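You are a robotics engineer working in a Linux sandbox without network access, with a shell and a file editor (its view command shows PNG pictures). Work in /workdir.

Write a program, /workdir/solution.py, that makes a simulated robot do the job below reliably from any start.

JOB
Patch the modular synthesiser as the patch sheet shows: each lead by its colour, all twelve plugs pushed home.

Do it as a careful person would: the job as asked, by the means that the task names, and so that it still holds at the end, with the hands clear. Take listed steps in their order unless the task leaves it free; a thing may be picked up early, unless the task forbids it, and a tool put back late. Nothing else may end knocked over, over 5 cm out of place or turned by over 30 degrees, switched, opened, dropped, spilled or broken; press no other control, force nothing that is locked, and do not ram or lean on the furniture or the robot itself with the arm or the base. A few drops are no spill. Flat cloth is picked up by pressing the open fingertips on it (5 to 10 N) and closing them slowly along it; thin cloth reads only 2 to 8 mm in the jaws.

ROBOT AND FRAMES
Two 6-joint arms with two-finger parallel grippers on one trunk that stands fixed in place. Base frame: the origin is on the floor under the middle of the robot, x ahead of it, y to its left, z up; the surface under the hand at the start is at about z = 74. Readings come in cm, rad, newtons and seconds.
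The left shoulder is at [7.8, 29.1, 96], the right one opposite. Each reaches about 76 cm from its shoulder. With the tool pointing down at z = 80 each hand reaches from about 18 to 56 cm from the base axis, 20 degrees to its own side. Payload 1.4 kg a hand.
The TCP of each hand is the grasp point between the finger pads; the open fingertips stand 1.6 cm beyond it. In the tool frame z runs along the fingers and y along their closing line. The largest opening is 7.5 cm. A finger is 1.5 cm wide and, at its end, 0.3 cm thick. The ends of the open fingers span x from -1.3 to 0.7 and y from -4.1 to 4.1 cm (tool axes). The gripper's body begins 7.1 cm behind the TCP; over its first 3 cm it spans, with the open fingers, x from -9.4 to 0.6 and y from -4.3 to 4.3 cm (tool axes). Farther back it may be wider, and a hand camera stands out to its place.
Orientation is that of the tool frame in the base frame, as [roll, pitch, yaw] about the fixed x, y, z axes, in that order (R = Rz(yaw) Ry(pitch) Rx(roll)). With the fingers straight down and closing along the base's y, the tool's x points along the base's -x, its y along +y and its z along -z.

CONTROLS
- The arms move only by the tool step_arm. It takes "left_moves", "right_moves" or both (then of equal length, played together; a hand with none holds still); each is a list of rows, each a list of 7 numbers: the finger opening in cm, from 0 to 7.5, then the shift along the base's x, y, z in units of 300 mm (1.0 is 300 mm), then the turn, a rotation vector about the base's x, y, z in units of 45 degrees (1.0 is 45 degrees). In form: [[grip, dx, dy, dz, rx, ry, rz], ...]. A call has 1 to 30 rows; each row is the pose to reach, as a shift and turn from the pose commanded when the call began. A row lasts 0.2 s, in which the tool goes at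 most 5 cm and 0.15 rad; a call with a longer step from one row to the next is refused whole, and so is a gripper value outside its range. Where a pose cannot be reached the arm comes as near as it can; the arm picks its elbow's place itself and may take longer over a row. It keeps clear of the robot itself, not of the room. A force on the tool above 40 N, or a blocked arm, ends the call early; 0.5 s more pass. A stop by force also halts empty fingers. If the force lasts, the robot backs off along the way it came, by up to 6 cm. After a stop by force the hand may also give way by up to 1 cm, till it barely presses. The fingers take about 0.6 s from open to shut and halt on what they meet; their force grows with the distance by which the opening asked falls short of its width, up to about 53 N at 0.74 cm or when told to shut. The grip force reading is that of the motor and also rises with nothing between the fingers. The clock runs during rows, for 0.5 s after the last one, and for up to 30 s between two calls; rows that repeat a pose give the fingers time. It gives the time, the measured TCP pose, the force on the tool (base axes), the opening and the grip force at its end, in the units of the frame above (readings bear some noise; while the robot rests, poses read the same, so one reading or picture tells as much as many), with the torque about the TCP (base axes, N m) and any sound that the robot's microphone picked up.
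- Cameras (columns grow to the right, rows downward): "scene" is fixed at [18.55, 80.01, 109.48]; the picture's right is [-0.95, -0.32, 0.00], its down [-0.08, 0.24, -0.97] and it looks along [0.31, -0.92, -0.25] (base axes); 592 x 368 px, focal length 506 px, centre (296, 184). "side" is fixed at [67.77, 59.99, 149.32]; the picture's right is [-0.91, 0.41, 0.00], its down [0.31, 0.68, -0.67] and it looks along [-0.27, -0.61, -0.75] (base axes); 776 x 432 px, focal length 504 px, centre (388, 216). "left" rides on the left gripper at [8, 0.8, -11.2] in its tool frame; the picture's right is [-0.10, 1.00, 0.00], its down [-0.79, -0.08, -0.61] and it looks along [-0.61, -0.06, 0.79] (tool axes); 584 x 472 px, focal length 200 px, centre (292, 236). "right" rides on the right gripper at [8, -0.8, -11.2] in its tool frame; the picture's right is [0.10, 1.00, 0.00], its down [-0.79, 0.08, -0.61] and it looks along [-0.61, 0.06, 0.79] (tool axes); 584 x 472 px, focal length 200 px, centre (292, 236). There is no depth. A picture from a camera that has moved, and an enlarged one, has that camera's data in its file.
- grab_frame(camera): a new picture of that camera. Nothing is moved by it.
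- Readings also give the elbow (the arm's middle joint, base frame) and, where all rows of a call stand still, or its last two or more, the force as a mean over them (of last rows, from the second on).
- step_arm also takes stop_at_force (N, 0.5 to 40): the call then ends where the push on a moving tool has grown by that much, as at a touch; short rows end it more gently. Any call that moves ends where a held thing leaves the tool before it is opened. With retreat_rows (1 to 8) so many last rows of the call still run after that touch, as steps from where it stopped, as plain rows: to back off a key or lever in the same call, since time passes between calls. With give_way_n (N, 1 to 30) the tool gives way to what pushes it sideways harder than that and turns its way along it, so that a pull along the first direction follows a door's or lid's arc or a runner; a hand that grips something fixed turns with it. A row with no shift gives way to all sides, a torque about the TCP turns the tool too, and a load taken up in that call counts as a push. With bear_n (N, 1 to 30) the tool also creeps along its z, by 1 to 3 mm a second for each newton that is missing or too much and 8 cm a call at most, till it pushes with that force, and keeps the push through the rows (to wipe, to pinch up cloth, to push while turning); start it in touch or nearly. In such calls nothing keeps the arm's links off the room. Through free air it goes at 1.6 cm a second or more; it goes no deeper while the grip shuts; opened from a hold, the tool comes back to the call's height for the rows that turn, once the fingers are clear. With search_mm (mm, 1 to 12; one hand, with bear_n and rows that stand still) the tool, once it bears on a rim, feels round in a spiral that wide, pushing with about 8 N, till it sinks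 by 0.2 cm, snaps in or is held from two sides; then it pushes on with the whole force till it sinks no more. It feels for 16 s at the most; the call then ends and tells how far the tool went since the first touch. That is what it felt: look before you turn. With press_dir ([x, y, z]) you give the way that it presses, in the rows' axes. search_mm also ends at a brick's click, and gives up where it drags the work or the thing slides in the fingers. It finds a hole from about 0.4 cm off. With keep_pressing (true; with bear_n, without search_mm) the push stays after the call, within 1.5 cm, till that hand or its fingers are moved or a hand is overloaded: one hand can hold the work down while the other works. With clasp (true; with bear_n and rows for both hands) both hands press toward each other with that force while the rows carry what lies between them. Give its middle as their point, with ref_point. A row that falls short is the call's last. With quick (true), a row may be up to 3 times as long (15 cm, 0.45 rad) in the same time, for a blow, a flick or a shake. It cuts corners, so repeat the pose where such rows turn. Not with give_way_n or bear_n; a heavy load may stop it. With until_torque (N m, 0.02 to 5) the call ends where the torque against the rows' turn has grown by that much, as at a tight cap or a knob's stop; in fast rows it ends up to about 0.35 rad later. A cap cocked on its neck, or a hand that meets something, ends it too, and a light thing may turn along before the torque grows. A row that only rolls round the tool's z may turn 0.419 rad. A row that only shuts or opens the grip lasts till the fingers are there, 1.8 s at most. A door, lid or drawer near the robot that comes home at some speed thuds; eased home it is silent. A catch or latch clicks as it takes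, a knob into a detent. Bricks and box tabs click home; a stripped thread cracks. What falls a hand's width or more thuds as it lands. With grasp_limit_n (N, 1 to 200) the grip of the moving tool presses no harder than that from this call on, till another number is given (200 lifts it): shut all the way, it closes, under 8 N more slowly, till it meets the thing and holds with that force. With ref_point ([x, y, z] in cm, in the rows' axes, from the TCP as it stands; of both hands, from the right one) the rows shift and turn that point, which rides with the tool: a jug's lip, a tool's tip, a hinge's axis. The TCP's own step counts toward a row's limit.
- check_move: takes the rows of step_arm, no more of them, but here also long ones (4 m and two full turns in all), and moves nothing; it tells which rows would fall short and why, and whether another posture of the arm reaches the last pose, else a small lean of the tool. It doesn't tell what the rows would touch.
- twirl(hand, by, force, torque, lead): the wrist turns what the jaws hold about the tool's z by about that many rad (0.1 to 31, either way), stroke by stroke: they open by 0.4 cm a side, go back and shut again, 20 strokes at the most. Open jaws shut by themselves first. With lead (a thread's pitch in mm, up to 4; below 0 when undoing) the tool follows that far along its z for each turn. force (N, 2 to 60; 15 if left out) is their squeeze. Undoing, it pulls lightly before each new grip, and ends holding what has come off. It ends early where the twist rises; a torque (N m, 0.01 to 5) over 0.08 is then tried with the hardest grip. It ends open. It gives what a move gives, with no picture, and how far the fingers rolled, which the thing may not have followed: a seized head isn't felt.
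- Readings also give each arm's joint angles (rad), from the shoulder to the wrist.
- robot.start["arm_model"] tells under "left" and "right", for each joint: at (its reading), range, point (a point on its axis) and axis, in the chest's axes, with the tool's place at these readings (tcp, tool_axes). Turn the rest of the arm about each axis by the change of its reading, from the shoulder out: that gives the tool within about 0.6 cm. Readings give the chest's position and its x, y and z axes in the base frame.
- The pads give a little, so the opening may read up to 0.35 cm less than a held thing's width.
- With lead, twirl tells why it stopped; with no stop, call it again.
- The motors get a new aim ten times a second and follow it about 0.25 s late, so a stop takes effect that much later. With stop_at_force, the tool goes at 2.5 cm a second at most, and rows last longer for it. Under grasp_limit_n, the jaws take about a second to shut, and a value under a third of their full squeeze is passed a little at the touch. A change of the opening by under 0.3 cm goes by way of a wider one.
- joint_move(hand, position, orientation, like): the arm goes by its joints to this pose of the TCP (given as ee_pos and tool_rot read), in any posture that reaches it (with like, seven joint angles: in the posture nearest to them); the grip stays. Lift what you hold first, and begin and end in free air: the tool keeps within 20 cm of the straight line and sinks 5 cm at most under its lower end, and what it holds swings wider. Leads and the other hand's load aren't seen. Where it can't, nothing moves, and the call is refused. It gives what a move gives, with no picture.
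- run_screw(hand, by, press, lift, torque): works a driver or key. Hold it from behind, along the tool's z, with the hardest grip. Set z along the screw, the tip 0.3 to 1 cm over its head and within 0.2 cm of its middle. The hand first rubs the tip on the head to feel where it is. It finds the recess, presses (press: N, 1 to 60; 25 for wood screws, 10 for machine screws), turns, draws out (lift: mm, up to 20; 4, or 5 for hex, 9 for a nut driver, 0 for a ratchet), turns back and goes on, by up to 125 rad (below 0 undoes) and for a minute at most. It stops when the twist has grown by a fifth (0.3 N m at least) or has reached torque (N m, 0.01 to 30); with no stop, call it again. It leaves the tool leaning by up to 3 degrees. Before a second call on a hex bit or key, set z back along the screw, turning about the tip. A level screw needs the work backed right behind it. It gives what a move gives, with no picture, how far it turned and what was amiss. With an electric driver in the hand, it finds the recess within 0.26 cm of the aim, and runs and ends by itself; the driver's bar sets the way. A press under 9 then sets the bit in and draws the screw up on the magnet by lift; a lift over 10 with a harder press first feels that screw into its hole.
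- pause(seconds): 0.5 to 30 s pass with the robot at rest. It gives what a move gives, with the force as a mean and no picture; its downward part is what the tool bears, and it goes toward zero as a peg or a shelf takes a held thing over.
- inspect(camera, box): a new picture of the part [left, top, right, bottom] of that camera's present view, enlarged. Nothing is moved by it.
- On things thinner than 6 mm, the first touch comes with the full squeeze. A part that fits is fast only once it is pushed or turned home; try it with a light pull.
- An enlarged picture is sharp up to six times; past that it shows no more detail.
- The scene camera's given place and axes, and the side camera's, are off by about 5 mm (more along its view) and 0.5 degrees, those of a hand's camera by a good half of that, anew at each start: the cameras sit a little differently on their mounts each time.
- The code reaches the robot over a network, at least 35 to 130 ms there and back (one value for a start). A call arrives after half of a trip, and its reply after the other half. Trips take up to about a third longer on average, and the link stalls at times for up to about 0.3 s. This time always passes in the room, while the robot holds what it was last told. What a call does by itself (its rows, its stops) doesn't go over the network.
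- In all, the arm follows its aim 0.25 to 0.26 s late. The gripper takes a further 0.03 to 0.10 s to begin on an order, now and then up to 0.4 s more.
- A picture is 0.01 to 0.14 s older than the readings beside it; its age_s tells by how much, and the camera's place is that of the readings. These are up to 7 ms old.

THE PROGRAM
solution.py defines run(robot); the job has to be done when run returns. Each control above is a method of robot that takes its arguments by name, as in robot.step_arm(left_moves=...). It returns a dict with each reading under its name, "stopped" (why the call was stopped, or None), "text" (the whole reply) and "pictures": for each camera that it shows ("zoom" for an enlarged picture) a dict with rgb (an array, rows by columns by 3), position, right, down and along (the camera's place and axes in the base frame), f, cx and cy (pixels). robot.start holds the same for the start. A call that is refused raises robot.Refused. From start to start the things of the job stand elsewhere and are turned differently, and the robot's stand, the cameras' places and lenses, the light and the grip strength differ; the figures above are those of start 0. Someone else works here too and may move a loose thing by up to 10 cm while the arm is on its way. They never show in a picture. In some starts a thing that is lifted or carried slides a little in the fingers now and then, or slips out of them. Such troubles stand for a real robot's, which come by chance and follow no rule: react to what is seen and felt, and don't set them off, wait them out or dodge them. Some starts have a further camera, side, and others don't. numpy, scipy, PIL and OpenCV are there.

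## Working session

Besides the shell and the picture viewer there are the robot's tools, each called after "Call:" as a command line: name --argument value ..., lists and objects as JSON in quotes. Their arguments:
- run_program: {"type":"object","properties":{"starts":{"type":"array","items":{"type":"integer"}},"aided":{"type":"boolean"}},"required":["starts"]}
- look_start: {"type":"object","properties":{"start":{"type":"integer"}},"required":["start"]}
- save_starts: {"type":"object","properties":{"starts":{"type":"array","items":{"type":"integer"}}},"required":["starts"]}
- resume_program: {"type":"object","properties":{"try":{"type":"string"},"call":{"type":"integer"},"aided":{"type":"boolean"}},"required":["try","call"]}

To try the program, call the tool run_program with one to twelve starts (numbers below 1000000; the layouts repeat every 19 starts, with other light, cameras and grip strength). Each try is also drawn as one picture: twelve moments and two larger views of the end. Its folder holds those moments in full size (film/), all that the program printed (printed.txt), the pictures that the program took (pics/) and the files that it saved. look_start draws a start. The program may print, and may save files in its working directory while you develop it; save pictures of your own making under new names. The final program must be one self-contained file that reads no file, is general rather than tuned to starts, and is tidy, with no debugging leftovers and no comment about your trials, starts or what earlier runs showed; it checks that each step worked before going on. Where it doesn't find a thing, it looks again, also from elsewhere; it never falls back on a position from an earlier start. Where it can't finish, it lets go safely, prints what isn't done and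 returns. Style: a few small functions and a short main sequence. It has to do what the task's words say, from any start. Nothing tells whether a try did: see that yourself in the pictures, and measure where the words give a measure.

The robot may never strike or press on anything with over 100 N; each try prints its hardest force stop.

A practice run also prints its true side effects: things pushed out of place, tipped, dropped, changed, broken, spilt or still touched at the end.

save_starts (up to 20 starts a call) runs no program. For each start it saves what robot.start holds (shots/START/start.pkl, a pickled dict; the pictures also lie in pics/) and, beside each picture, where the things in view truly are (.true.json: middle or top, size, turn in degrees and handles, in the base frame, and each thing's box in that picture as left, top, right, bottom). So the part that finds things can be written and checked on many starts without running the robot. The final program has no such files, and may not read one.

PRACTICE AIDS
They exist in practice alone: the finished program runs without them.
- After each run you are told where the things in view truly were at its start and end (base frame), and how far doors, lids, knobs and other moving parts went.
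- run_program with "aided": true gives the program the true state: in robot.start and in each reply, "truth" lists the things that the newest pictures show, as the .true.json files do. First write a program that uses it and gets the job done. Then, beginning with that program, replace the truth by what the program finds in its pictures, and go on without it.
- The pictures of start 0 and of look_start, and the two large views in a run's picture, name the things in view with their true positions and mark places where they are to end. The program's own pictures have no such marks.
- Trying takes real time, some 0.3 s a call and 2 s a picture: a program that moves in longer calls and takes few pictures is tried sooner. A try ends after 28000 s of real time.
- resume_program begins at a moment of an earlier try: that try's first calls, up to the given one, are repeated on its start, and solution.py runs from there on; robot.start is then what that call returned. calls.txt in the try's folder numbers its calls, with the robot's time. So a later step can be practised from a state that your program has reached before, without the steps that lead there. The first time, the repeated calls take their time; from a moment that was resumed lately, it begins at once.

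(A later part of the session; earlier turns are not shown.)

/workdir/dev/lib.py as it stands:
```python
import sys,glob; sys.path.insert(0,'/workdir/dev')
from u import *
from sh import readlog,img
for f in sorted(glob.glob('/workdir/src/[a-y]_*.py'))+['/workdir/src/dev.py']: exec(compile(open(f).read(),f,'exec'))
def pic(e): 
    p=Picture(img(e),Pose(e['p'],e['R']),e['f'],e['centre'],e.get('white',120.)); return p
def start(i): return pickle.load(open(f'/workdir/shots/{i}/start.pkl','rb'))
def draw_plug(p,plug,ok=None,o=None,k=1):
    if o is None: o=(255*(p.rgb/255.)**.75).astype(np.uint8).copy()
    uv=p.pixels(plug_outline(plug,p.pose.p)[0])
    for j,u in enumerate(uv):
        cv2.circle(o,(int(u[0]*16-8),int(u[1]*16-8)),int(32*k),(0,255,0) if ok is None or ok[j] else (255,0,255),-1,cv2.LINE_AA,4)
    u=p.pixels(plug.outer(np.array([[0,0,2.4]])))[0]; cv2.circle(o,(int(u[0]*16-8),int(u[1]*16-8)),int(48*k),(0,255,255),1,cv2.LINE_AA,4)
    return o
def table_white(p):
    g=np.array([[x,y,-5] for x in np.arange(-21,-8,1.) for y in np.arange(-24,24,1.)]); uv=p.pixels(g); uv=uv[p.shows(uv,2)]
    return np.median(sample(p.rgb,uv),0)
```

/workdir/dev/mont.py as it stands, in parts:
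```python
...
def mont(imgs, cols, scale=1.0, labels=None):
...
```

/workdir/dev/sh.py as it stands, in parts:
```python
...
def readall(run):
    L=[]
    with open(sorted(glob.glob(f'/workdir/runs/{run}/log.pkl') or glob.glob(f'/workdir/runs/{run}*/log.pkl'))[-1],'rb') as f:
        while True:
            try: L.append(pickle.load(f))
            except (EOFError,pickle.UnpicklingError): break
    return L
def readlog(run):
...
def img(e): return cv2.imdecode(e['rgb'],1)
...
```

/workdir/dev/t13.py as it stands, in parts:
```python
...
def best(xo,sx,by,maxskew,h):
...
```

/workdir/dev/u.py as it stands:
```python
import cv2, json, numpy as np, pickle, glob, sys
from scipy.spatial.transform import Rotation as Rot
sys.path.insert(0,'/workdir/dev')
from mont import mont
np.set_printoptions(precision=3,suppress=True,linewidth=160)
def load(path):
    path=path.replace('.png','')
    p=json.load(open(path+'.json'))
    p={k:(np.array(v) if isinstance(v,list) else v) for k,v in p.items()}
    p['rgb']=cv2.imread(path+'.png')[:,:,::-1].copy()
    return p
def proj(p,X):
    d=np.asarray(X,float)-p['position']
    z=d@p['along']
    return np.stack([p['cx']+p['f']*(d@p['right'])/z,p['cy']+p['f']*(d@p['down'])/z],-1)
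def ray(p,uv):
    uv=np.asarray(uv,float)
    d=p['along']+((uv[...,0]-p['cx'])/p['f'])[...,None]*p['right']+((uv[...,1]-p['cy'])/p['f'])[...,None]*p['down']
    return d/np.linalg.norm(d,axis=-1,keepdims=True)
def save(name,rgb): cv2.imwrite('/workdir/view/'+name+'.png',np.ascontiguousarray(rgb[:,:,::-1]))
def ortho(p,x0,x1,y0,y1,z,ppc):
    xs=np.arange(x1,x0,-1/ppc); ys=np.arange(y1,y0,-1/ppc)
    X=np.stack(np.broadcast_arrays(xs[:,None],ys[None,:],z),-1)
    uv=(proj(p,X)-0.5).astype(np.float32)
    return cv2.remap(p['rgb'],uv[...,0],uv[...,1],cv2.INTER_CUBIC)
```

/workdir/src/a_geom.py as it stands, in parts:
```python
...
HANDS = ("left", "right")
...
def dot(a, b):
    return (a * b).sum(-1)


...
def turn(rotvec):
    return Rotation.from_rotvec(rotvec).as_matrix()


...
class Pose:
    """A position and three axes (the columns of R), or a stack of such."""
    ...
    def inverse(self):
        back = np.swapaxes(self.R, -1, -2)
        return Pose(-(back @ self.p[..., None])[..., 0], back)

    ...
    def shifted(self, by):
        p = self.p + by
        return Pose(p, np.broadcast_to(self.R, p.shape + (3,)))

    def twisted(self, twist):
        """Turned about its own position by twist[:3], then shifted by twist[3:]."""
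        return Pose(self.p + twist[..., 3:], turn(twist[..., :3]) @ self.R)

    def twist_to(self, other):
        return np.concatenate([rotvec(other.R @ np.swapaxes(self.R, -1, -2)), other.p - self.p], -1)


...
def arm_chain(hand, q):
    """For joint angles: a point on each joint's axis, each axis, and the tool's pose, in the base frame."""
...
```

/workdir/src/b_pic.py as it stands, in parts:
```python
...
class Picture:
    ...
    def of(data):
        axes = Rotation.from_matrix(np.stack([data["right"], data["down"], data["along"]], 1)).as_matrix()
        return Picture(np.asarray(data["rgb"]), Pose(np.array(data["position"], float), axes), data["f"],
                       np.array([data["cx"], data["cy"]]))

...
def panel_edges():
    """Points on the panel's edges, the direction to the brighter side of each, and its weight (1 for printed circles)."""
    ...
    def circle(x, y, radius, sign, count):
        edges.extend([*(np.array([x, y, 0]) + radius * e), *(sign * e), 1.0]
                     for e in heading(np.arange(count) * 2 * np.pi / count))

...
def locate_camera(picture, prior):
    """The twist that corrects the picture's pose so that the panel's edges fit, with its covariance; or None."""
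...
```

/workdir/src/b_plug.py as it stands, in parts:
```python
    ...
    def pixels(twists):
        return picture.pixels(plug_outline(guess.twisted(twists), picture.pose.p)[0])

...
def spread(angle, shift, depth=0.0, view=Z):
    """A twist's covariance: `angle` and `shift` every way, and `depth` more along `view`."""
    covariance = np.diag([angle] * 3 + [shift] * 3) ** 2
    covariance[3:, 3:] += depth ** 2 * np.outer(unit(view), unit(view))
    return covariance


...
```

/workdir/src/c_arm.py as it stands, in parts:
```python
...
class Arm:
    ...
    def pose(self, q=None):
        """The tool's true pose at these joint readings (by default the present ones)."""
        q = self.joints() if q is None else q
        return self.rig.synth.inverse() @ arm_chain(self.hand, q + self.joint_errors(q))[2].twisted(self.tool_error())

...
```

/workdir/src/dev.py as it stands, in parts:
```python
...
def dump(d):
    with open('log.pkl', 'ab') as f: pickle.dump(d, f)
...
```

View /workdir/view/a.png

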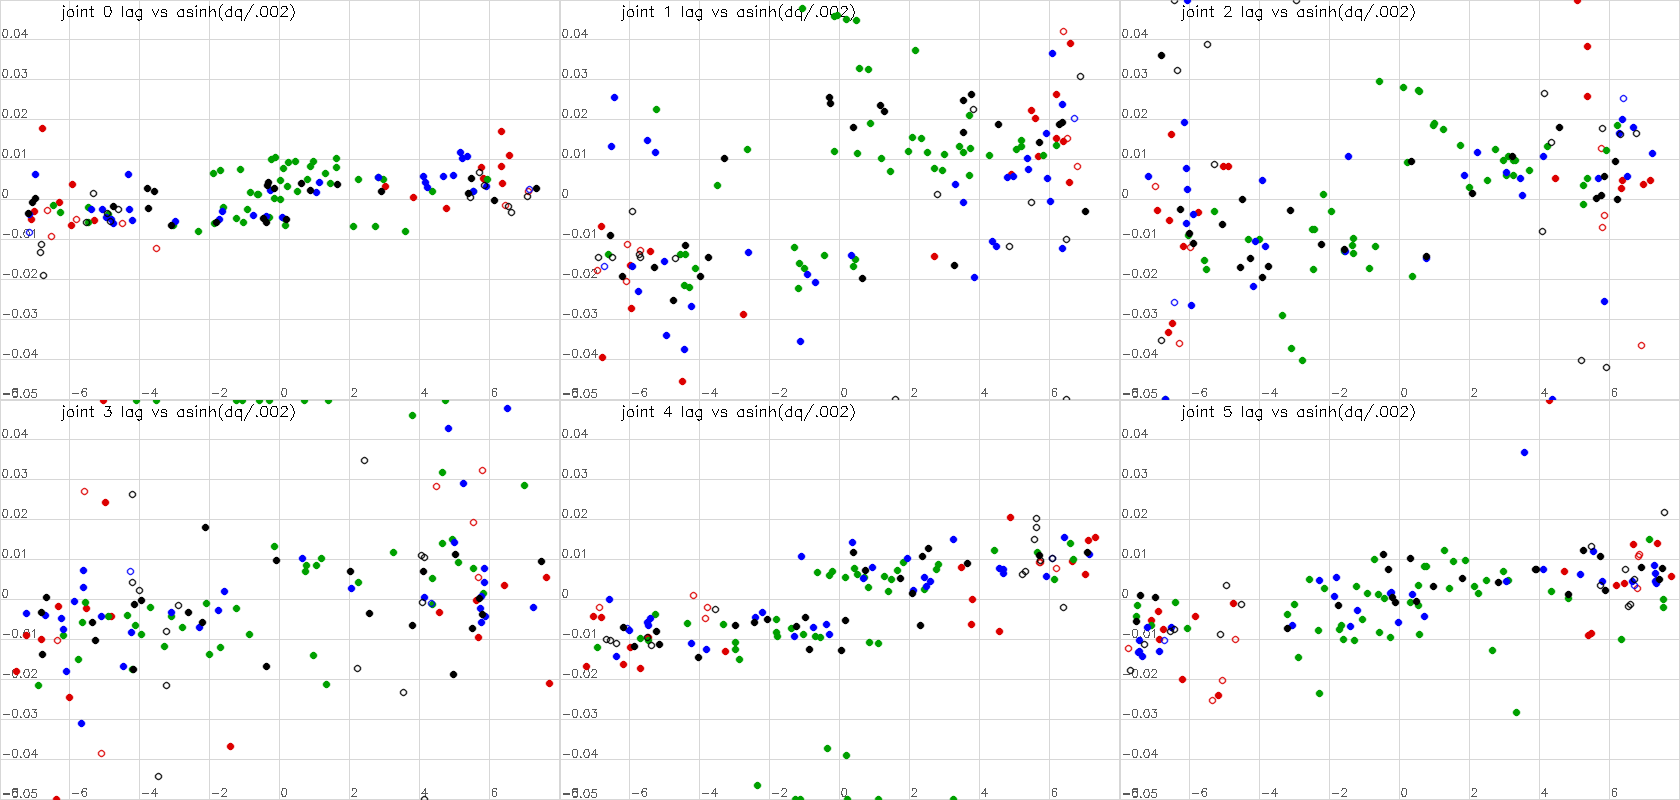

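```bash
cd /workdir; ls runs/010_start0/pics | head -8; cat runs/010_start0/pics/*left.json | head -30 | tr -d ' \n'; echo; cat > dev/t21.py <<'E'
exec(open('/workdir/dev/lib.py').read())
for r in sys.argv[1:]:
    L=readlog(r); fs=sorted(glob.glob(f'runs/{r}/pics/*.json'))
    fs=[f for f in fs if not f.split('/')[-1].startswith('000')]
    st={h:json.load(open(f'runs/{r}/pics/000_{h}.json')) for h in HANDS if glob.glob(f'runs/{r}/pics/000_{h}.json')}
    k=0; M={}
    for e in L:
        while k<len(fs) and abs(json.load(open(fs[k]))['f']-e['f'])>.01 or not (e['cam'] in fs[k] or 'zoom' in fs[k]) or not np.array_equal(cv2.imread(fs[k][:-5]+'.png')[::40,::40,::-1],img(e)[::40,::40]): k+=1
        j=json.load(open(fs[k])); k+=1
        if e['cam'] in HANDS and 'read' in e:
            C=Pose(np.array(j['position']),Rotation.from_matrix(np.array([j['right'],j['down'],j['along']]).T).as_matrix())
            m=Pose(*e['read']).inverse()@C; m0=M.setdefault(e['cam'],m)
            t=m0.twist_to(m)
            if e['tag'] or 'zoom' not in fs[k-1]: print(e['n'],e['cam'],e['tag'],round(e['clock'],1),np.degrees(t[:3]),t[3:],j.get('age_s'))
E
python3 dev/t21.py 010_start0
```

```text
000_left.json
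000_left.png
000_right.json
000_right.png
000_scene.json
000_scene.png
000_side.json
000_side.png
{"position":[21.95,15.99,108.69],"right":[0.1021,0.9947,0.0042],"down":[0.7792,-0.0826,0.6214],"along":[0.6185,-0.0603,-0.7835],"f":200.3,"cx":292.0,"cy":236.0,"age_s":0.112}{"position":[36.46,9.16,111.75],"right":[-0.3551,0.788,-0.5028],"down":[0.6983,0.5812,0.4179],"along":[0.6216,-0.2027,-0.7567],"f":200.3,"cx":292.0,"cy":236.0,"age_s":0.103}{"position":[48.93,-6.39,83.08],"right":[-0.3779,0.7501,-0.5426],"down":[-0.6112,0.2381,0.7548],"along":[0.6954,0.6169,0.3685],"f":200.3,"cx":292.0,"cy":236.0,"age_s":0.108}{"position":[31.16,8.51,107.94],"right":[0.1824,0.981,0.0661],"down":[0.6713,-0.1733,0.7207],"along":[0.7184,-0.087,-0.6902],"f":200.3,"cx":292.0,"cy":236.0,"age_s":0.124}{"position":[47.1,-8.96,111.58],"right":[-0.5256,0.2937,-0.7985],"down":[-0.1354,0.8977,0.4192],"along":[0.8399,0.3284,-0.432],"f":200.3,"cx":292.0,"cy":236.0,"age_s":0.13}{"position":[46.64,-2.66,82.7],"right":[-0.1766,0.9822,0.0644],"down":[-0.5536,-0.1532,0.8186],"along":[0.8139,0.1089,0.5708],"f":200.3,"cx":292.0,"cy":236.0,"age_s":0.125}{"position":[36.3,10.51,101.24],"right":[0.0516,0.9843,-0.1687],"down":[0.8702,0.0386,0.4911],"along":[0.49,-0.1722,-0.8546],"f":200.3,"cx":292.0,"cy":236.0,"age_s":0.124}{"position":[63.14,19.44,102.77],"right":[0.5563,-0.7111,0.4299],"down":[-0.8193,-0.3832,0.4264],"along":[-0.1385,-0.5895,-0.7959],"f":200.3,"cx":292.0,"cy":236.0,"age_s":0.109}{"position":[64.9,30.13,88.02],"right":[0.9288,-0.0808,0.3615],"down":[-0.3671,-0.332,0.869],"along":[0.0497,-0.9398,-0.338],"f":200.3,"cx":292.0,"cy":236.0,"age_s":0.103}{"position":[35.1,7.93,105.8],"right":[0.5012,-0.8626,-0.0691],"down":[-0.8629,-0.5042,0.0349],"along":[-0.0649,0.0421,-0.997],"f":200.3,"cx":292.0,"cy":236.0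,"age_s":0.123}{"position":[54.22,6.52,101.98],"right":[0.6963,-0.7159,0.0522],"down":[-0.7122,-0.6981,-0.0732],"along":[0.0888,0.0139,-0.9959],"f":200.3,"cx":292.0,"cy":236.0,"age_s":0.107}{"position":[63.53,36.66,83.36],"right":[0.9066,0.2943,0.3025],"down":[-0.2475,-0.21,0.9459],"along":[0.3419,-0.9324,-0.1176],"f":200.3,"cx":292.0,"cy":236.0,"age_s":0.127}{"position":[29.76,6.42,108.78],"right":[0.4722,-0.8628,-0.1808],"down":[-0.8731,-0.486,0.0393],"along":[-0.1218,0.1392,-0.9828],"f":200.3,"cx":292.0,"cy":236.0,"age_s":0.106}{"position":[53.26,14.04,106.81],"right":[0.7718,-0.6324,0.0671],"down":[-0.6359,-0.767,0.0854],"along":[-0.0026,-0.1086,-0.9941],"f":200.3,"cx":292.0,"cy":236.0,"age_s":0.102}{"position":[62.23,29.42,91.91],"right":[0.8426,-0.1364,0.521],"down":[-0.3983,-0.8089,0.4325],"along":[0.3624,-0.572,-0.7359],"f":200.3,"cx":292.0,"cy":236.0,"age_s":0.109}
1 left located 10.3 [0. 0. 0.] [0. 0. 0.] 0.103
4 left located 15.6 [0.06 0.05 0.09] [0.09 0.03 0.11] 0.108
8 left located 21.4 [-0.08  0.02  0.05] [-0.03  0.07  0.04] 0.124
12 left located 26.9 [-0.07 -0.    0.08] [ 0.   -0.    0.08] 0.13
17 left UNLOCATED 32.2 [ 0.06 -0.01  0.01] [0.06 0.05 0.12] 0.125
22 left located 39.3 [-0.3   0.56 -0.14] [-0.06  0.1   0.25] 0.124
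27 left located 46.5 [-0.04  0.07  0.08] [0.15 0.1  0.03] 0.109
31 right located 58.9 [0. 0. 0.] [0. 0. 0.] 0.126
32 right located 63.3 [ 0.57 -0.22 -0.39] [-0.3  -0.16 -0.17] 0.11
36 right located 69.0 [-0.45 -0.07 -0.01] [-0.12  0.18  0.11] 0.113
40 right UNLOCATED 73.1 [ 0.6  -0.01  0.14] [-0.05 -0.05 -0.16] 0.116
42 right located 76.0 [ 0.   -0.05  0.11] [-0.1   0.08  0.02] 0.104
47 left UNLOCATED 89.6 [-0.29 -0.05  0.17] [ 0.03  0.27 -0.13] 0.103
51 left located 95.8 [0.18 0.06 0.25] [0.16 0.07 0.11] 0.123
56 left located 99.9 [0.02 0.05 0.02] [0.19 0.05 0.11] 0.107
59 left UNLOCATED 106.1 [-0.24 -0.14  0.34] [-0.06  0.37 -0.08] 0.127
64 left located 113.7 [-0.04  0.09  0.08] [0.15 0.03 0.08] 0.106
68 left located 117.5 [0.07 0.04 0.09] [0.18 0.11 0.04] 0.102
72 left located 121.6 [0.28 0.   0.14] [ 0.12 -0.08  0.19] 0.109
```

```bash
cd /workdir; cat > dev/t22.py <<'E'
exec(open('/workdir/dev/lib.py').read())
from sh import readall
import os
res={}
def note(*a): res['n']=a
out=pickle.load(open('dev/looks.pkl','rb')) if os.path.exists('dev/looks.pkl') else {}
for r in sys.argv[1:]:
    L=readlog(r); M=[e for e in readall(r) if e['kind']=='move']; D=[]
    for e in L:
        if e['tag'] not in ('located','UNLOCATED'): continue
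        p=pic(e); best=None
        if p.pose.p[2]<2: continue
        for pr in (spread(.004,.15),spread(.015,.5),spread(.03,.9)):
            res['n']=None; f=locate_camera(p,pr)
            if f and (best is None or res['n'][1]+res['n'][3]>best[0]): best=(res['n'][1]+res['n'][3],res['n'][1:5],f)
        if not best: print(r,e['n'],'none'); continue
        m=[x for x in M if x['hand']==e['cam'] and x['clock']<=e['clock']]
        true=Pose(*e['synth'])@p.pose.twisted(best[2][0])
        print(r,e['n'],e['cam'],e['tag'],best[1],np.degrees(best[2][0][:3]),best[2][0][3:],'sd',np.degrees(np.sqrt(np.diag(best[2][1])[:3])).max().round(2))
        D.append(dict(n=e['n'],hand=e['cam'],read=e['read'],true=(true.p,true.R),cov=best[2][1],synth=e['synth'],q=m[-1]['q'],lag=m[-1]['aim']-m[-1]['q'],share=best[1][0]/best[1][1],opening=e['opening']))
    out[r]=D
pickle.dump(out,open('dev/looks.pkl','wb'))
E
python3 dev/t22.py 010_start0 010_start2 010_start5 010_start9
```

```text
010_start0 1 left located (293, 504, 173, 236) [-0.01  0.19  0.02] [ 0.09 -0.02  0.06] sd 0.21
010_start0 4 left located (125, 301, 74, 124) [-0.01 -0.02 -0.12] [-0.02 -0.01 -0.  ] sd 0.06
010_start0 8 left located (297, 504, 191, 236) [ 0.14 -0.1   0.06] [-0.05 -0.11 -0.03] sd 0.17
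010_start0 12 left located (385, 498, 203, 219) [ 0.06 -0.22  0.01] [-0.11 -0.04 -0.04] sd 0.12
010_start0 17 none
010_start0 22 left located (229, 504, 158, 236) [ 0.05 -0.3   0.05] [-0.08 -0.06 -0.05] sd 0.11
010_start0 27 left located (248, 498, 166, 236) [ 0.03 -0.31 -0.  ] [-0.11 -0.02  0.07] sd 0.12
010_start0 31 right located (361, 504, 221, 236) [ 0.04 -0.03  0.1 ] [-0.09  0.01 -0.03] sd 0.09
010_start0 32 right located (139, 504, 173, 236) [ 0.02 -0.08 -0.02] [ 0.05 -0.04  0.05] sd 0.1
010_start0 36 right located (361, 474, 187, 192) [-0.03 -0.02 -0.02] [-0.02  0.02  0.02] sd 0.08
010_start0 40 right UNLOCATED (291, 504, 187, 236) [ 1.62 -1.53  0.5 ] [0.01 0.83 0.52] sd 0.1
010_start0 42 right located (302, 472, 177, 194) [-0.1   0.08  0.02] [0.06 0.06 0.  ] sd 0.16
010_start0 47 left UNLOCATED (134, 428, 106, 224) [0.7  3.29 0.28] [-1.93  0.39 -2.16] sd 0.07
010_start0 51 left located (328, 486, 183, 224) [ 0.04 -0.1   0.05] [-0.04 -0.04 -0.02] sd 0.07
010_start0 56 left located (244, 504, 167, 236) [ 0.01 -0.14 -0.02] [-0.06 -0.    0.  ] sd 0.1
010_start0 59 left UNLOCATED (114, 428, 58, 213) [ 3.73 -2.8  -6.07] [1.16 1.28 3.71] sd 0.14
010_start0 64 left located (294, 442, 129, 168) [ 0.14 -0.21  0.12] [-0.1  -0.13 -0.1 ] sd 0.09
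010_start0 68 left located (251, 504, 150, 236) [ 0.01 -0.1  -0.02] [-0.05 -0.01  0.  ] sd 0.16
010_start0 72 left located (298, 440, 118, 212) [ 0.   -0.05  0.  ] [-0.01  0.    0.01] sd 0.07
010_start2 1 left located (284, 504, 185, 236) [ 0.04 -0.05  0.  ] [-0.03 -0.01 -0.02] sd 0.15
010_start2 6 left located (277, 349, 156, 164) [-0.01 -0.06 -0.01] [-0.03  0.01  0.  ] sd 0.14
010_start2 11 left located (128, 209, 105, 137) [ 0.07 -0.02  0.05] [0.01 0.04 0.03] sd 0.06
010_start2 16 left located (251, 504, 119, 236) [-0.02 -0.01 -0.01] [ 0.01  0.01 -0.01] sd 0.13
010_start2 21 left located (168, 414, 93, 176) [-0.02 -0.02 -0.  ] [-0.    0.   -0.01] sd 0.11
010_start2 24 left located (193, 328, 101, 183) [ 0.01  0.01 -0.02] [-0.  0.  0.] sd 0.05
010_start2 28 left located (175, 330, 104, 184) [-0.    0.01 -0.03] [0.   0.01 0.  ] sd 0.06
010_start5 1 right located (210, 504, 144, 236) [-0.07 -0.03  0.03] [-0.03  0.02 -0.02] sd 0.16
010_start5 5 left located (365, 498, 194, 227) [ 0.03  0.02 -0.01] [ 0.01 -0.   -0.01] sd 0.08
010_start5 6 left located (168, 460, 140, 227) [0.03 0.02 0.06] [-0.01 -0.01  0.  ] sd 0.07
010_start5 11 left located (304, 440, 130, 162) [-0.03 -0.07 -0.01] [-0.02  0.01 -0.02] sd 0.08
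010_start5 16 left located (217, 497, 99, 218) [0.03 0.03 0.  ] [ 0.   -0.01  0.01] sd 0.06
010_start5 18 left located (150, 498, 110, 217) [ 0.03 -0.15 -0.01] [ 0.03  0.01 -0.06] sd 0.13
010_start5 21 left located (189, 504, 98, 236) [ 0.03  0.13 -0.1 ] [0.   0.03 0.06] sd 0.08
010_start5 30 left located (245, 504, 151, 236) [ 0.03 -0.1   0.03] [-0.04 -0.03 -0.03] sd 0.14
010_start5 35 left located (214, 498, 111, 229) [ 0.01 -0.   -0.04] [ 0.    0.01 -0.  ] sd 0.06
010_start5 37 left located (240, 292, 138, 155) [-0.01 -0.08  0.  ] [-0.02  0.   -0.02] sd 0.06
010_start5 40 left located (190, 504, 102, 236) [-0.02 -0.01 -0.03] [-0.    0.02  0.  ] sd 0.07
010_start5 49 left located (256, 504, 183, 236) [0.07 0.13 0.01] [ 0.07 -0.05  0.04] sd 0.17
010_start5 54 left located (222, 258, 107, 119) [ 0.01 -0.1   0.  ] [-0.02 -0.   -0.01] sd 0.08
010_start9 1 right located (251, 504, 133, 236) [ 0.   -0.02  0.03] [-0.01 -0.01 -0.01] sd 0.14
010_start9 4 right located (270, 504, 171, 236) [ 0.04 -0.08 -0.02] [-0.04 -0.01 -0.02] sd 0.1
010_start9 8 left located (347, 504, 198, 236) [0.01 0.   0.04] [ 0.01 -0.02 -0.01] sd 0.09
010_start9 9 left located (124, 419, 117, 212) [-0.05  0.03 -0.08] [ 0.02 -0.03 -0.02] sd 0.08
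010_start9 14 left located (223, 393, 104, 150) [ 0.04 -0.17 -0.02] [-0.08 -0.02 -0.06] sd 0.13
010_start9 19 left located (268, 504, 188, 236) [ 0.01 -0.1   0.01] [-0.05 -0.    0.  ] sd 0.1
010_start9 24 left located (178, 455, 87, 196) [ 0.03 -0.19 -0.02] [-0.03 -0.   -0.06] sd 0.08
010_start9 26 right located (217, 498, 148, 215) [-0.01 -0.06 -0.02] [-0.02  0.01 -0.  ] sd 0.13
010_start9 29 right located (209, 498, 144, 209) [-0.06  0.01 -0.01] [0.   0.02 0.01] sd 0.12
010_start9 33 right located (207, 504, 140, 236) [-0.02  0.1  -0.03] [0.03 0.02 0.03] sd 0.15
010_start9 38 right located (252, 504, 195, 236) [-0.01 -0.03 -0.  ] [-0.02  0.   -0.  ] sd 0.16
010_start9 43 right located (210, 498, 154, 212) [-0.04 -0.09  0.  ] [-0.03  0.02  0.  ] sd 0.13
010_start9 46 right located (222, 495, 145, 199) [-0.01 -0.04 -0.01] [-0.01  0.    0.  ] sd 0.1
010_start9 48 right located (189, 504, 175, 236) [ 0.01 -0.04 -0.  ] [-0.01 -0.01 -0.  ] sd 0.09
010_start9 53 right located (270, 465, 141, 204) [-0.02 -0.17 -0.03] [-0.09  0.02 -0.05] sd 0.09
010_start9 58 left located (130, 504, 98, 236) [-0.01 -0.38  0.03] [-0.13 -0.01 -0.06] sd 0.16
```

```bash
cd /workdir; cat > dev/t23.py <<'E'
exec(open('/workdir/dev/lib.py').read())
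from scipy.optimize import least_squares
out=pickle.load(open('dev/looks.pkl','rb'))
def grav(q,hand):
    points,axes,tool=arm_chain(hand,q)
    masses = ((1.4, points[..., 1:3, :].mean(-2), 2), (1.0, points[..., 2:4, :].mean(-2), 3),(0.9, points[..., 4, :], 4), (0.7, tool.p - 7 * tool.R[..., 2]-3*tool.R[...,0], 6))
    return np.stack([sum(0.098 * kg * dot(axes[..., j, :], np.cross(Z, centre - points[..., j, :])) for kg, centre, link in masses if link > j) for j in range(0, 6)], -1)
FE={'off':(lambda d,q,g:np.ones(6),[.04]*6),'sag':(lambda d,q,g:g,[0,.002,.002,.01,.01,.03]),'scale':(lambda d,q,g:q-[0,.5,1.5,0,0,0],[.02]*6),
    'play':(lambda d,q,g:np.tanh(g/.1),[0]+[.01]*5),'dir':(lambda d,q,g:np.sign(d['lag']),[.01]*6),'sin':(lambda d,q,g:np.sin(q),[.02]*6),'cos':(lambda d,q,g:np.cos(q),[.02]*6),'sin2':(lambda d,q,g:np.sin(2*q),[.01]*6),'cos2':(lambda d,q,g:np.cos(2*q),[.01]*6)}
def fit(D,hand,mount,feats,verbose=False):
    q=np.array([d['q'] for d in D]); g=grav(q,hand); F=np.array([[FE[f][0](d,qq,gg) for f in feats] for d,qq,gg in zip(D,q,g)])
    sd=np.r_[np.concatenate([FE[f][1] for f in feats]),[.006]*3,[.25]*3,[.01]*3,[1.2]*3]; n=len(feats)*6
    T=Pose(np.array([d['true'][0] for d in D]),np.array([d['true'][1] for d in D]))
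    W=[np.linalg.cholesky(np.linalg.inv(4*np.kron(np.eye(2),d['synth'][1])@d['cov']@np.kron(np.eye(2),d['synth'][1]).T+spread(.003,.1))).T for d in D]
    def err(x):
        x=x*sd; C=arm_chain(hand,q+(F*x[:n].reshape(-1,6)).sum(1))[2]@mount.twisted(x[n:n+6]); C=Pose(np.array([50,0,79.])+x[n+9:],turn(x[n+6:n+9]))@C.shifted(-np.array([50,0,79.])); return C.twist_to(T)
    def r(x): return np.r_[np.concatenate([w@e for w,e in zip(W,err(x))]),x]
    s=least_squares(r,np.zeros(len(sd)),loss='soft_l1',f_scale=2.5); e=err(s.x)
    ev=s.cost+.5*np.linalg.slogdet(s.jac.T@s.jac)[1]
    if verbose:
        for f,v in zip(feats,(s.x*sd)[:n].reshape(-1,6)): print('   ',f,(v*1000).round(1))
        print('    mount',np.degrees((s.x*sd)[n:n+3]),(s.x*sd)[n+3:n+6],'world',np.degrees((s.x*sd)[n+6:n+9]),(s.x*sd)[n+9:])
        for d,ee in zip(D,e): print('   ',d['n'],d['q'],np.degrees(ee[:3]),ee[3:],'%.2f'%d['share'])
    return ev
sets=[]
for r,D in out.items():
    for hand in HANDS:
        d=[x for x in D if x['hand']==hand and x['share']>.27]
        if len(d)<5: continue
        st=start(0); mount=Pose(np.array(st[hand+'_ee_pos']),Rotation.from_euler('xyz',st[hand+'_tool_rot']).as_matrix()).inverse()@Picture.of(st['pictures'][hand]).pose
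        sets.append((r,hand,d,mount))
if __name__=='__main__':
  for feats in (['off'],['off','sag'],['off','sag','scale'],['off','sag','play'],['off','sag','dir'],['off','sag','sin','cos'],['off','sag','play','scale'],['off','sag','play','dir']):
    print(feats,[round(fit(d,h,m,feats),1) for r,h,d,m in sets])
  for r,h,d,m in sets: print(r,h); fit(d,h,m,['off','sag','play'],True)
E
python3 dev/t23.py
```

```text
['off'] [np.float64(198.6), np.float64(114.0), np.float64(50.0), np.float64(68.7), np.float64(42.4), np.float64(49.6)]
['off', 'sag'] [np.float64(180.6), np.float64(89.5), np.float64(45.8), np.float64(64.8), np.float64(43.1), np.float64(48.3)]
['off', 'sag', 'scale'] [np.float64(182.9), np.float64(69.6), np.float64(52.0), np.float64(72.1), np.float64(49.8), np.float64(54.5)]
['off', 'sag', 'play'] [np.float64(180.1), np.float64(88.4), np.float64(47.7), np.float64(67.9), np.float64(44.8), np.float64(49.9)]
['off', 'sag', 'dir'] [np.float64(172.1), np.float64(60.7), np.float64(53.5), np.float64(74.7), np.float64(48.7), np.float64(57.5)]
['off', 'sag', 'sin', 'cos'] [np.float64(147.2), np.float64(70.1), np.float64(53.3), np.float64(73.8), np.float64(50.5), np.float64(56.1)]
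['off', 'sag', 'play', 'scale'] [np.float64(184.5), np.float64(69.6), np.float64(53.6), np.float64(75.0), np.float64(50.3), np.float64(56.0)]
['off', 'sag', 'play', 'dir'] [np.float64(173.7), np.float64(61.1), np.float64(54.8), np.float64(77.4), np.float64(49.9), np.float64(59.4)]
010_start0 left
    off [  1.1   8.2 -11.5  59.2   0.4 -35.1]
    sag [-0.   0.5  1.9  5.2  5.7  0.6]
    play [ 0.   0.5 -0.7  5.5  3.9  0.2]
    mount [ 0.04 -0.09  0.02] [ 0.06 -0.16 -0.24] world [ 0.26 -0.82 -0.1 ] [ 1.58 -0.38  0.23]
    1 [-0.32  0.6   1.06  1.23 -0.49 -0.86] [-0.11 -0.02  0.14] [0.07 0.21 0.  ] 0.58
    4 [-0.7   0.87  1.66 -0.62  1.03 -0.97] [ 0.02 -0.13  0.2 ] [0.15 0.16 0.02] 0.42
    8 [-0.58  0.65  0.95  1.44  0.12 -0.48] [ 0.18  0.18 -0.07] [ 0.12 -0.01 -0.  ] 0.59
    12 [-0.56  0.66  1.03  0.53  0.15 -1.7 ] [-0.07 -0.03 -0.23] [-0.17 -0.05 -0.  ] 0.77
    22 [-0.42  0.89  0.92  1.39 -0.21 -0.44] [-0.17 -0.38 -0.09] [ 0.06 -0.07  0.4 ] 0.45
    27 [-0.37  0.8   1.09  0.79 -0.08  1.95] [-0.19 -0.44 -0.14] [-0.16 -0.23 -0.02] 0.50
    47 [-0.13  1.24  0.55  0.96 -0.52  1.42] [0.18 3.03 0.05] [-1.52  0.03 -1.99] 0.31
    51 [-1.02  0.36  1.87  0.96  0.62  1.5 ] [0.04 0.05 0.35] [ 0.17  0.04 -0.  ] 0.67
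    56 [-0.7   1.08  0.86  1.06  0.72  1.61] [-0.06 -0.22 -0.05] [-0.04 -0.07  0.03] 0.48
    64 [-1.19  0.32  1.81  1.28  0.59  1.33] [0.27 0.   0.09] [ 0.09 -0.02 -0.09] 0.67
    68 [-0.6   0.82  1.07  1.13  0.56  1.57] [-0.13 -0.18 -0.1 ] [ 0.04 -0.15  0.07] 0.50
    72 [-0.25  1.12  0.91  0.57  0.17  1.4 ] [ 0.02 -0.23 -0.06] [-0.07 -0.03  0.11] 0.68
010_start0 right
    off [  -3.1   32.4   72.2 -113.5    2.9  -92.4]
    sag [ 0.  -4.8  1.8  1.9 -0.2 -0.2]
    play [ -0.    1.9   3.7 -23.7  -1.5  -0.7]
    mount [ 0.32  0.02 -0.19] [-0.02  0.27 -0.36] world [-0.21 -0.19 -0.18] [-1.44  0.1   1.11]
    31 [0.46 0.67 1.16 0.78 0.3  0.94] [-0.06  0.04  0.1 ] [ 0.1  -0.06  0.09] 0.72
    32 [ 0.12  1.28  0.62  0.87  0.8  -1.37] [ 0.08 -0.16 -0.16] [-0.31 -0.29 -0.05] 0.28
    36 [ 0.77  0.26  1.64  1.21 -0.16 -1.58] [-0.13  0.05 -0.32] [-0.01 -0.11  0.04] 0.76
    40 [ 0.74  1.17  0.56  1.04 -0.23 -1.74] [ 0.78 -0.98  0.21] [0.06 0.22 0.47] 0.58
    42 [ 0.65  0.87  0.91  0.78  0.09 -1.85] [-0.53  0.39  0.02] [ 0.11  0.31 -0.34] 0.64
010_start2 left
    off [ -6.2 -20.5   2.5  -9.7  20.  -30.2]
    sag [ 0.   1.7  0.3  2.3 -0.7 -0.3]
    play [-0.  -1.3  0.2  2.3  2.9 -0.6]
    mount [ 0.05 -0.02 -0.06] [-0.13  0.05 -0.16] world [ 0.07 -0.38  0.18] [ 0.22 -1.42 -0.17]
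    1 [ 0.16  0.49  1.31  1.37 -0.29 -0.61] [-0.09  0.08  0.1 ] [-0.01  0.09  0.08] 0.56
    6 [ 0.55  0.84  0.89  1.11 -0.53 -1.05] [ 0.09 -0.15 -0.09] [-0.   -0.14 -0.02] 0.79
    11 [ 0.31  1.02  1.08  0.62 -0.61  0.89] [ 0.06 -0.    0.22] [-0.07  0.01 -0.01] 0.61
    16 [ 0.19  0.52  1.48  1.27 -0.35 -0.63] [-0.05  0.    0.13] [0.04 0.07 0.01] 0.50
    21 [0.27 0.53 1.86 0.95 0.47 1.29] [-0.01 -0.   -0.17] [ 0.02 -0.05 -0.01] 0.41
    24 [-0.24  0.54  1.93 -0.08  0.77 -0.6 ] [ 0.04 -0.06 -0.01] [0.01 0.08 0.05] 0.59
    28 [-0.25  0.55  1.96 -0.14  0.78 -0.6 ] [ 0.02  0.03 -0.13] [-0.01 -0.05 -0.04] 0.53
010_start5 left
    off [ 12.1   4.2  -1.7  43.  -24.9 -10.2]
    sag [0.  0.6 1.2 9.7 1.  2. ]
    play [-0.   0.3 -0.1 -0.7  1.6  3.3]
    mount [-0.21 -0.03  0.11] [-0.06 -0.34  0.34] world [ 0.62 -0.74 -0.13] [0.87 0.39 0.23]
    5 [-0.47  0.59  1.17  0.99  0.12 -0.67] [-0.08 -0.07  0.01] [-0.02  0.04 -0.04] 0.73
    6 [-0.1   1.19  0.74  0.7  -0.6   0.9 ] [0.07 0.17 0.13] [-0.13 -0.27  0.04] 0.37
    11 [-1.15  0.54  1.51  1.23  0.56  1.5 ] [ 0.04 -0.1   0.08] [ 0.   -0.19 -0.16] 0.69
    16 [-0.78  0.8   1.4   0.69  0.09 -1.95] [ 0.01 -0.09 -0.13] [-0.02 -0.03  0.03] 0.44
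    18 [-1.    1.25  0.6   1.37  0.72 -1.77] [ 0.15 -0.01 -0.31] [0.02 0.08 0.  ] 0.30
    21 [-0.78  0.57  1.98 -0.04  0.14 -1.78] [-0.06  0.06  0.05] [-0.01 -0.04  0.05] 0.38
    30 [-0.64  0.96  0.67  1.4  -0.27 -0.98] [-0.01 -0.08 -0.06] [0.02 0.1  0.12] 0.49
    35 [-0.78  0.77  1.48  0.59  0.1  -1.93] [0.08 0.03 0.04] [0.12 0.16 0.03] 0.43
    37 [-0.92  1.21  0.61  1.23  0.11  1.08] [-0.12 -0.12  0.18] [ 0.1   0.09 -0.05] 0.82
    40 [-0.79  0.64  1.74  0.29  0.14 -1.86] [-0.09 -0.03 -0.14] [-0.11 -0.05  0.03] 0.38
    49 [-0.68  0.49  1.38  0.62 -0.1  -1.8 ] [-0.1   0.39  0.02] [ 0.15 -0.02  0.03] 0.51
    54 [-0.92  1.29  0.46  1.34  0.11  1.31] [ 0.02 -0.03 -0.18] [-0.06  0.12 -0.09] 0.86
010_start9 left
    off [-3.5  8.9 -1.7 20.2  6.8 47.4]
    sag [0.  0.1 0.1 5.7 2.8 4.7]
    play [ 0.   0.6 -0.1 -0.7  0.2  3.7]
    mount [ 0.21 -0.2   0.07] [-0.07 -0.03  0.12] world [ 0.29 -0.45 -0.21] [1.53 0.18 0.33]
    8 [-0.38  0.53  1.46  0.45 -0.35 -1.08] [-0.02  0.03  0.04] [-0.    0.02  0.05] 0.69
    9 [-0.16  1.13  0.94  0.4  -0.54  0.61] [0.01 0.12 0.06] [-0.01 -0.06 -0.01] 0.30
    14 [-1.15  0.62  1.32  1.13  0.45  1.53] [ 0.01  0.2  -0.35] [ 0.02 -0.   -0.  ] 0.57
    19 [-0.68  0.93  0.92  1.19  0.46  1.65] [-0.09 -0.17  0.18] [ 0.02  0.06 -0.  ] 0.53
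    24 [-0.77  0.7   1.91 -0.48  0.48 -1.87] [ 0.08 -0.27 -0.  ] [-0.01  0.   -0.06] 0.39
010_start9 right
    off [-11.8 -10.7  -1.   -2.9   2.   -7. ]
    sag [ 0.   0.7  0.5  2.9  2.3 -3.9]
    play [ 0.  -0.7 -0.1  2.3  4.7 -4.4]
    mount [-0.14  0.26  0.05] [-0.23 -0.13 -0.16] world [-0.23 -0.28 -0.07] [ 0.71  0.65 -0.05]
    1 [0.41 0.97 0.65 1.42 0.43 0.84] [-0.07 -0.14 -0.03] [-0.03 -0.08  0.01] 0.50
    4 [0.15 0.99 0.99 1.36 0.7  1.48] [ 0.04 -0.01  0.09] [ 0.03 -0.04  0.05] 0.54
    26 [ 0.67  1.32  0.35  1.42 -0.46 -1.33] [0.2  0.05 0.04] [0.04 0.12 0.04] 0.44
    29 [ 0.57  1.21  0.53  1.35 -0.25 -1.42] [-0.1   0.2   0.01] [-0.03  0.08 -0.09] 0.42
    33 [0.37 0.84 0.9  1.36 0.35 0.52] [-0.02  0.17  0.11] [-0.    0.05  0.03] 0.41
    38 [ 0.72  0.97  0.66  1.33 -0.45 -1.69] [ 0.04  0.03 -0.26] [ 0.05 -0.08 -0.01] 0.50
    43 [ 0.58  1.21  0.46  1.39 -0.26 -1.37] [-0.17 -0.14  0.12] [-0.04  0.05 -0.01] 0.42
    46 [ 0.45  1.22  0.44  1.42  0.06 -1.54] [-0.   -0.12  0.03] [ 0.   -0.01 -0.  ] 0.45
    48 [ 0.69  1.26  0.5   1.36 -0.54 -1.3 ] [0.03 0.01 0.04] [-0.  -0.1  0. ] 0.38
    53 [ 0.99  0.61  1.39  1.41 -0.57 -1.44] [-0.06 -0.13 -0.25] [-0.02  0.04 -0.02] 0.58
```

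```bash
cd /workdir; cat > dev/t24.py <<'E'
exec(open('/workdir/dev/lib.py').read())
from sh import readall
L=readlog(sys.argv[1]); M=[e for e in readall(sys.argv[1]) if e['kind']=='move']; ims=[]
for n in map(int,sys.argv[2:]):
    e=L[n]; p=pic(e); o=cv2.resize((255*(p.rgb/255.)**.75).astype(np.uint8),None,fx=1.4,fy=1.4)
    if e['cam'] in HANDS:
      for pose,c in ((Pose(e['p0'],e['R0']),(255,0,0)),(p.pose,(0,255,0))):
        for u in p.pixels(panel_edges()[0],pose)*1.4: cv2.circle(o,tuple(int(v) for v in u),1,c,-1)
      m=[x for x in M if x['hand']==e['cam'] and x['clock']<=e['clock']][-1]; print(n,m['q'],m['aim']-m['q'],m['F'],e['p0'],e['tool'][0])
    ims.append(cv2.resize(o,None,fx=817/o.shape[1],fy=817/o.shape[1]))
save('a',mont(ims,2,1,sys.argv[2:]))
E
python3 dev/t24.py 010_start0 32 47 59 49
```

```text
32 [ 0.12  1.28  0.62  0.87  0.8  -1.37] [-0.    0.04 -0.04  0.03  0.01 -0.01] [0.5, -0.1, 0.3] [ 11.28 -34.79   4.84] [ 10.6  -21.17   3.  ]
47 [-0.13  1.24  0.55  0.96 -0.52  1.42] [ 0.    0.04 -0.03  0.06 -0.01  0.  ] [-4.1, 0.6, 0.2] [11.   22.14  8.41] [11.73  9.29  2.9 ]
59 [ 0.02  1.22  0.73  0.65 -0.66  1.11] [ 0.01  0.01  0.01 -0.02 -0.02 -0.02] [-1.2, -0.1, 0.6] [ 9.21 28.39  3.51] [14.17 15.67  0.83]
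```

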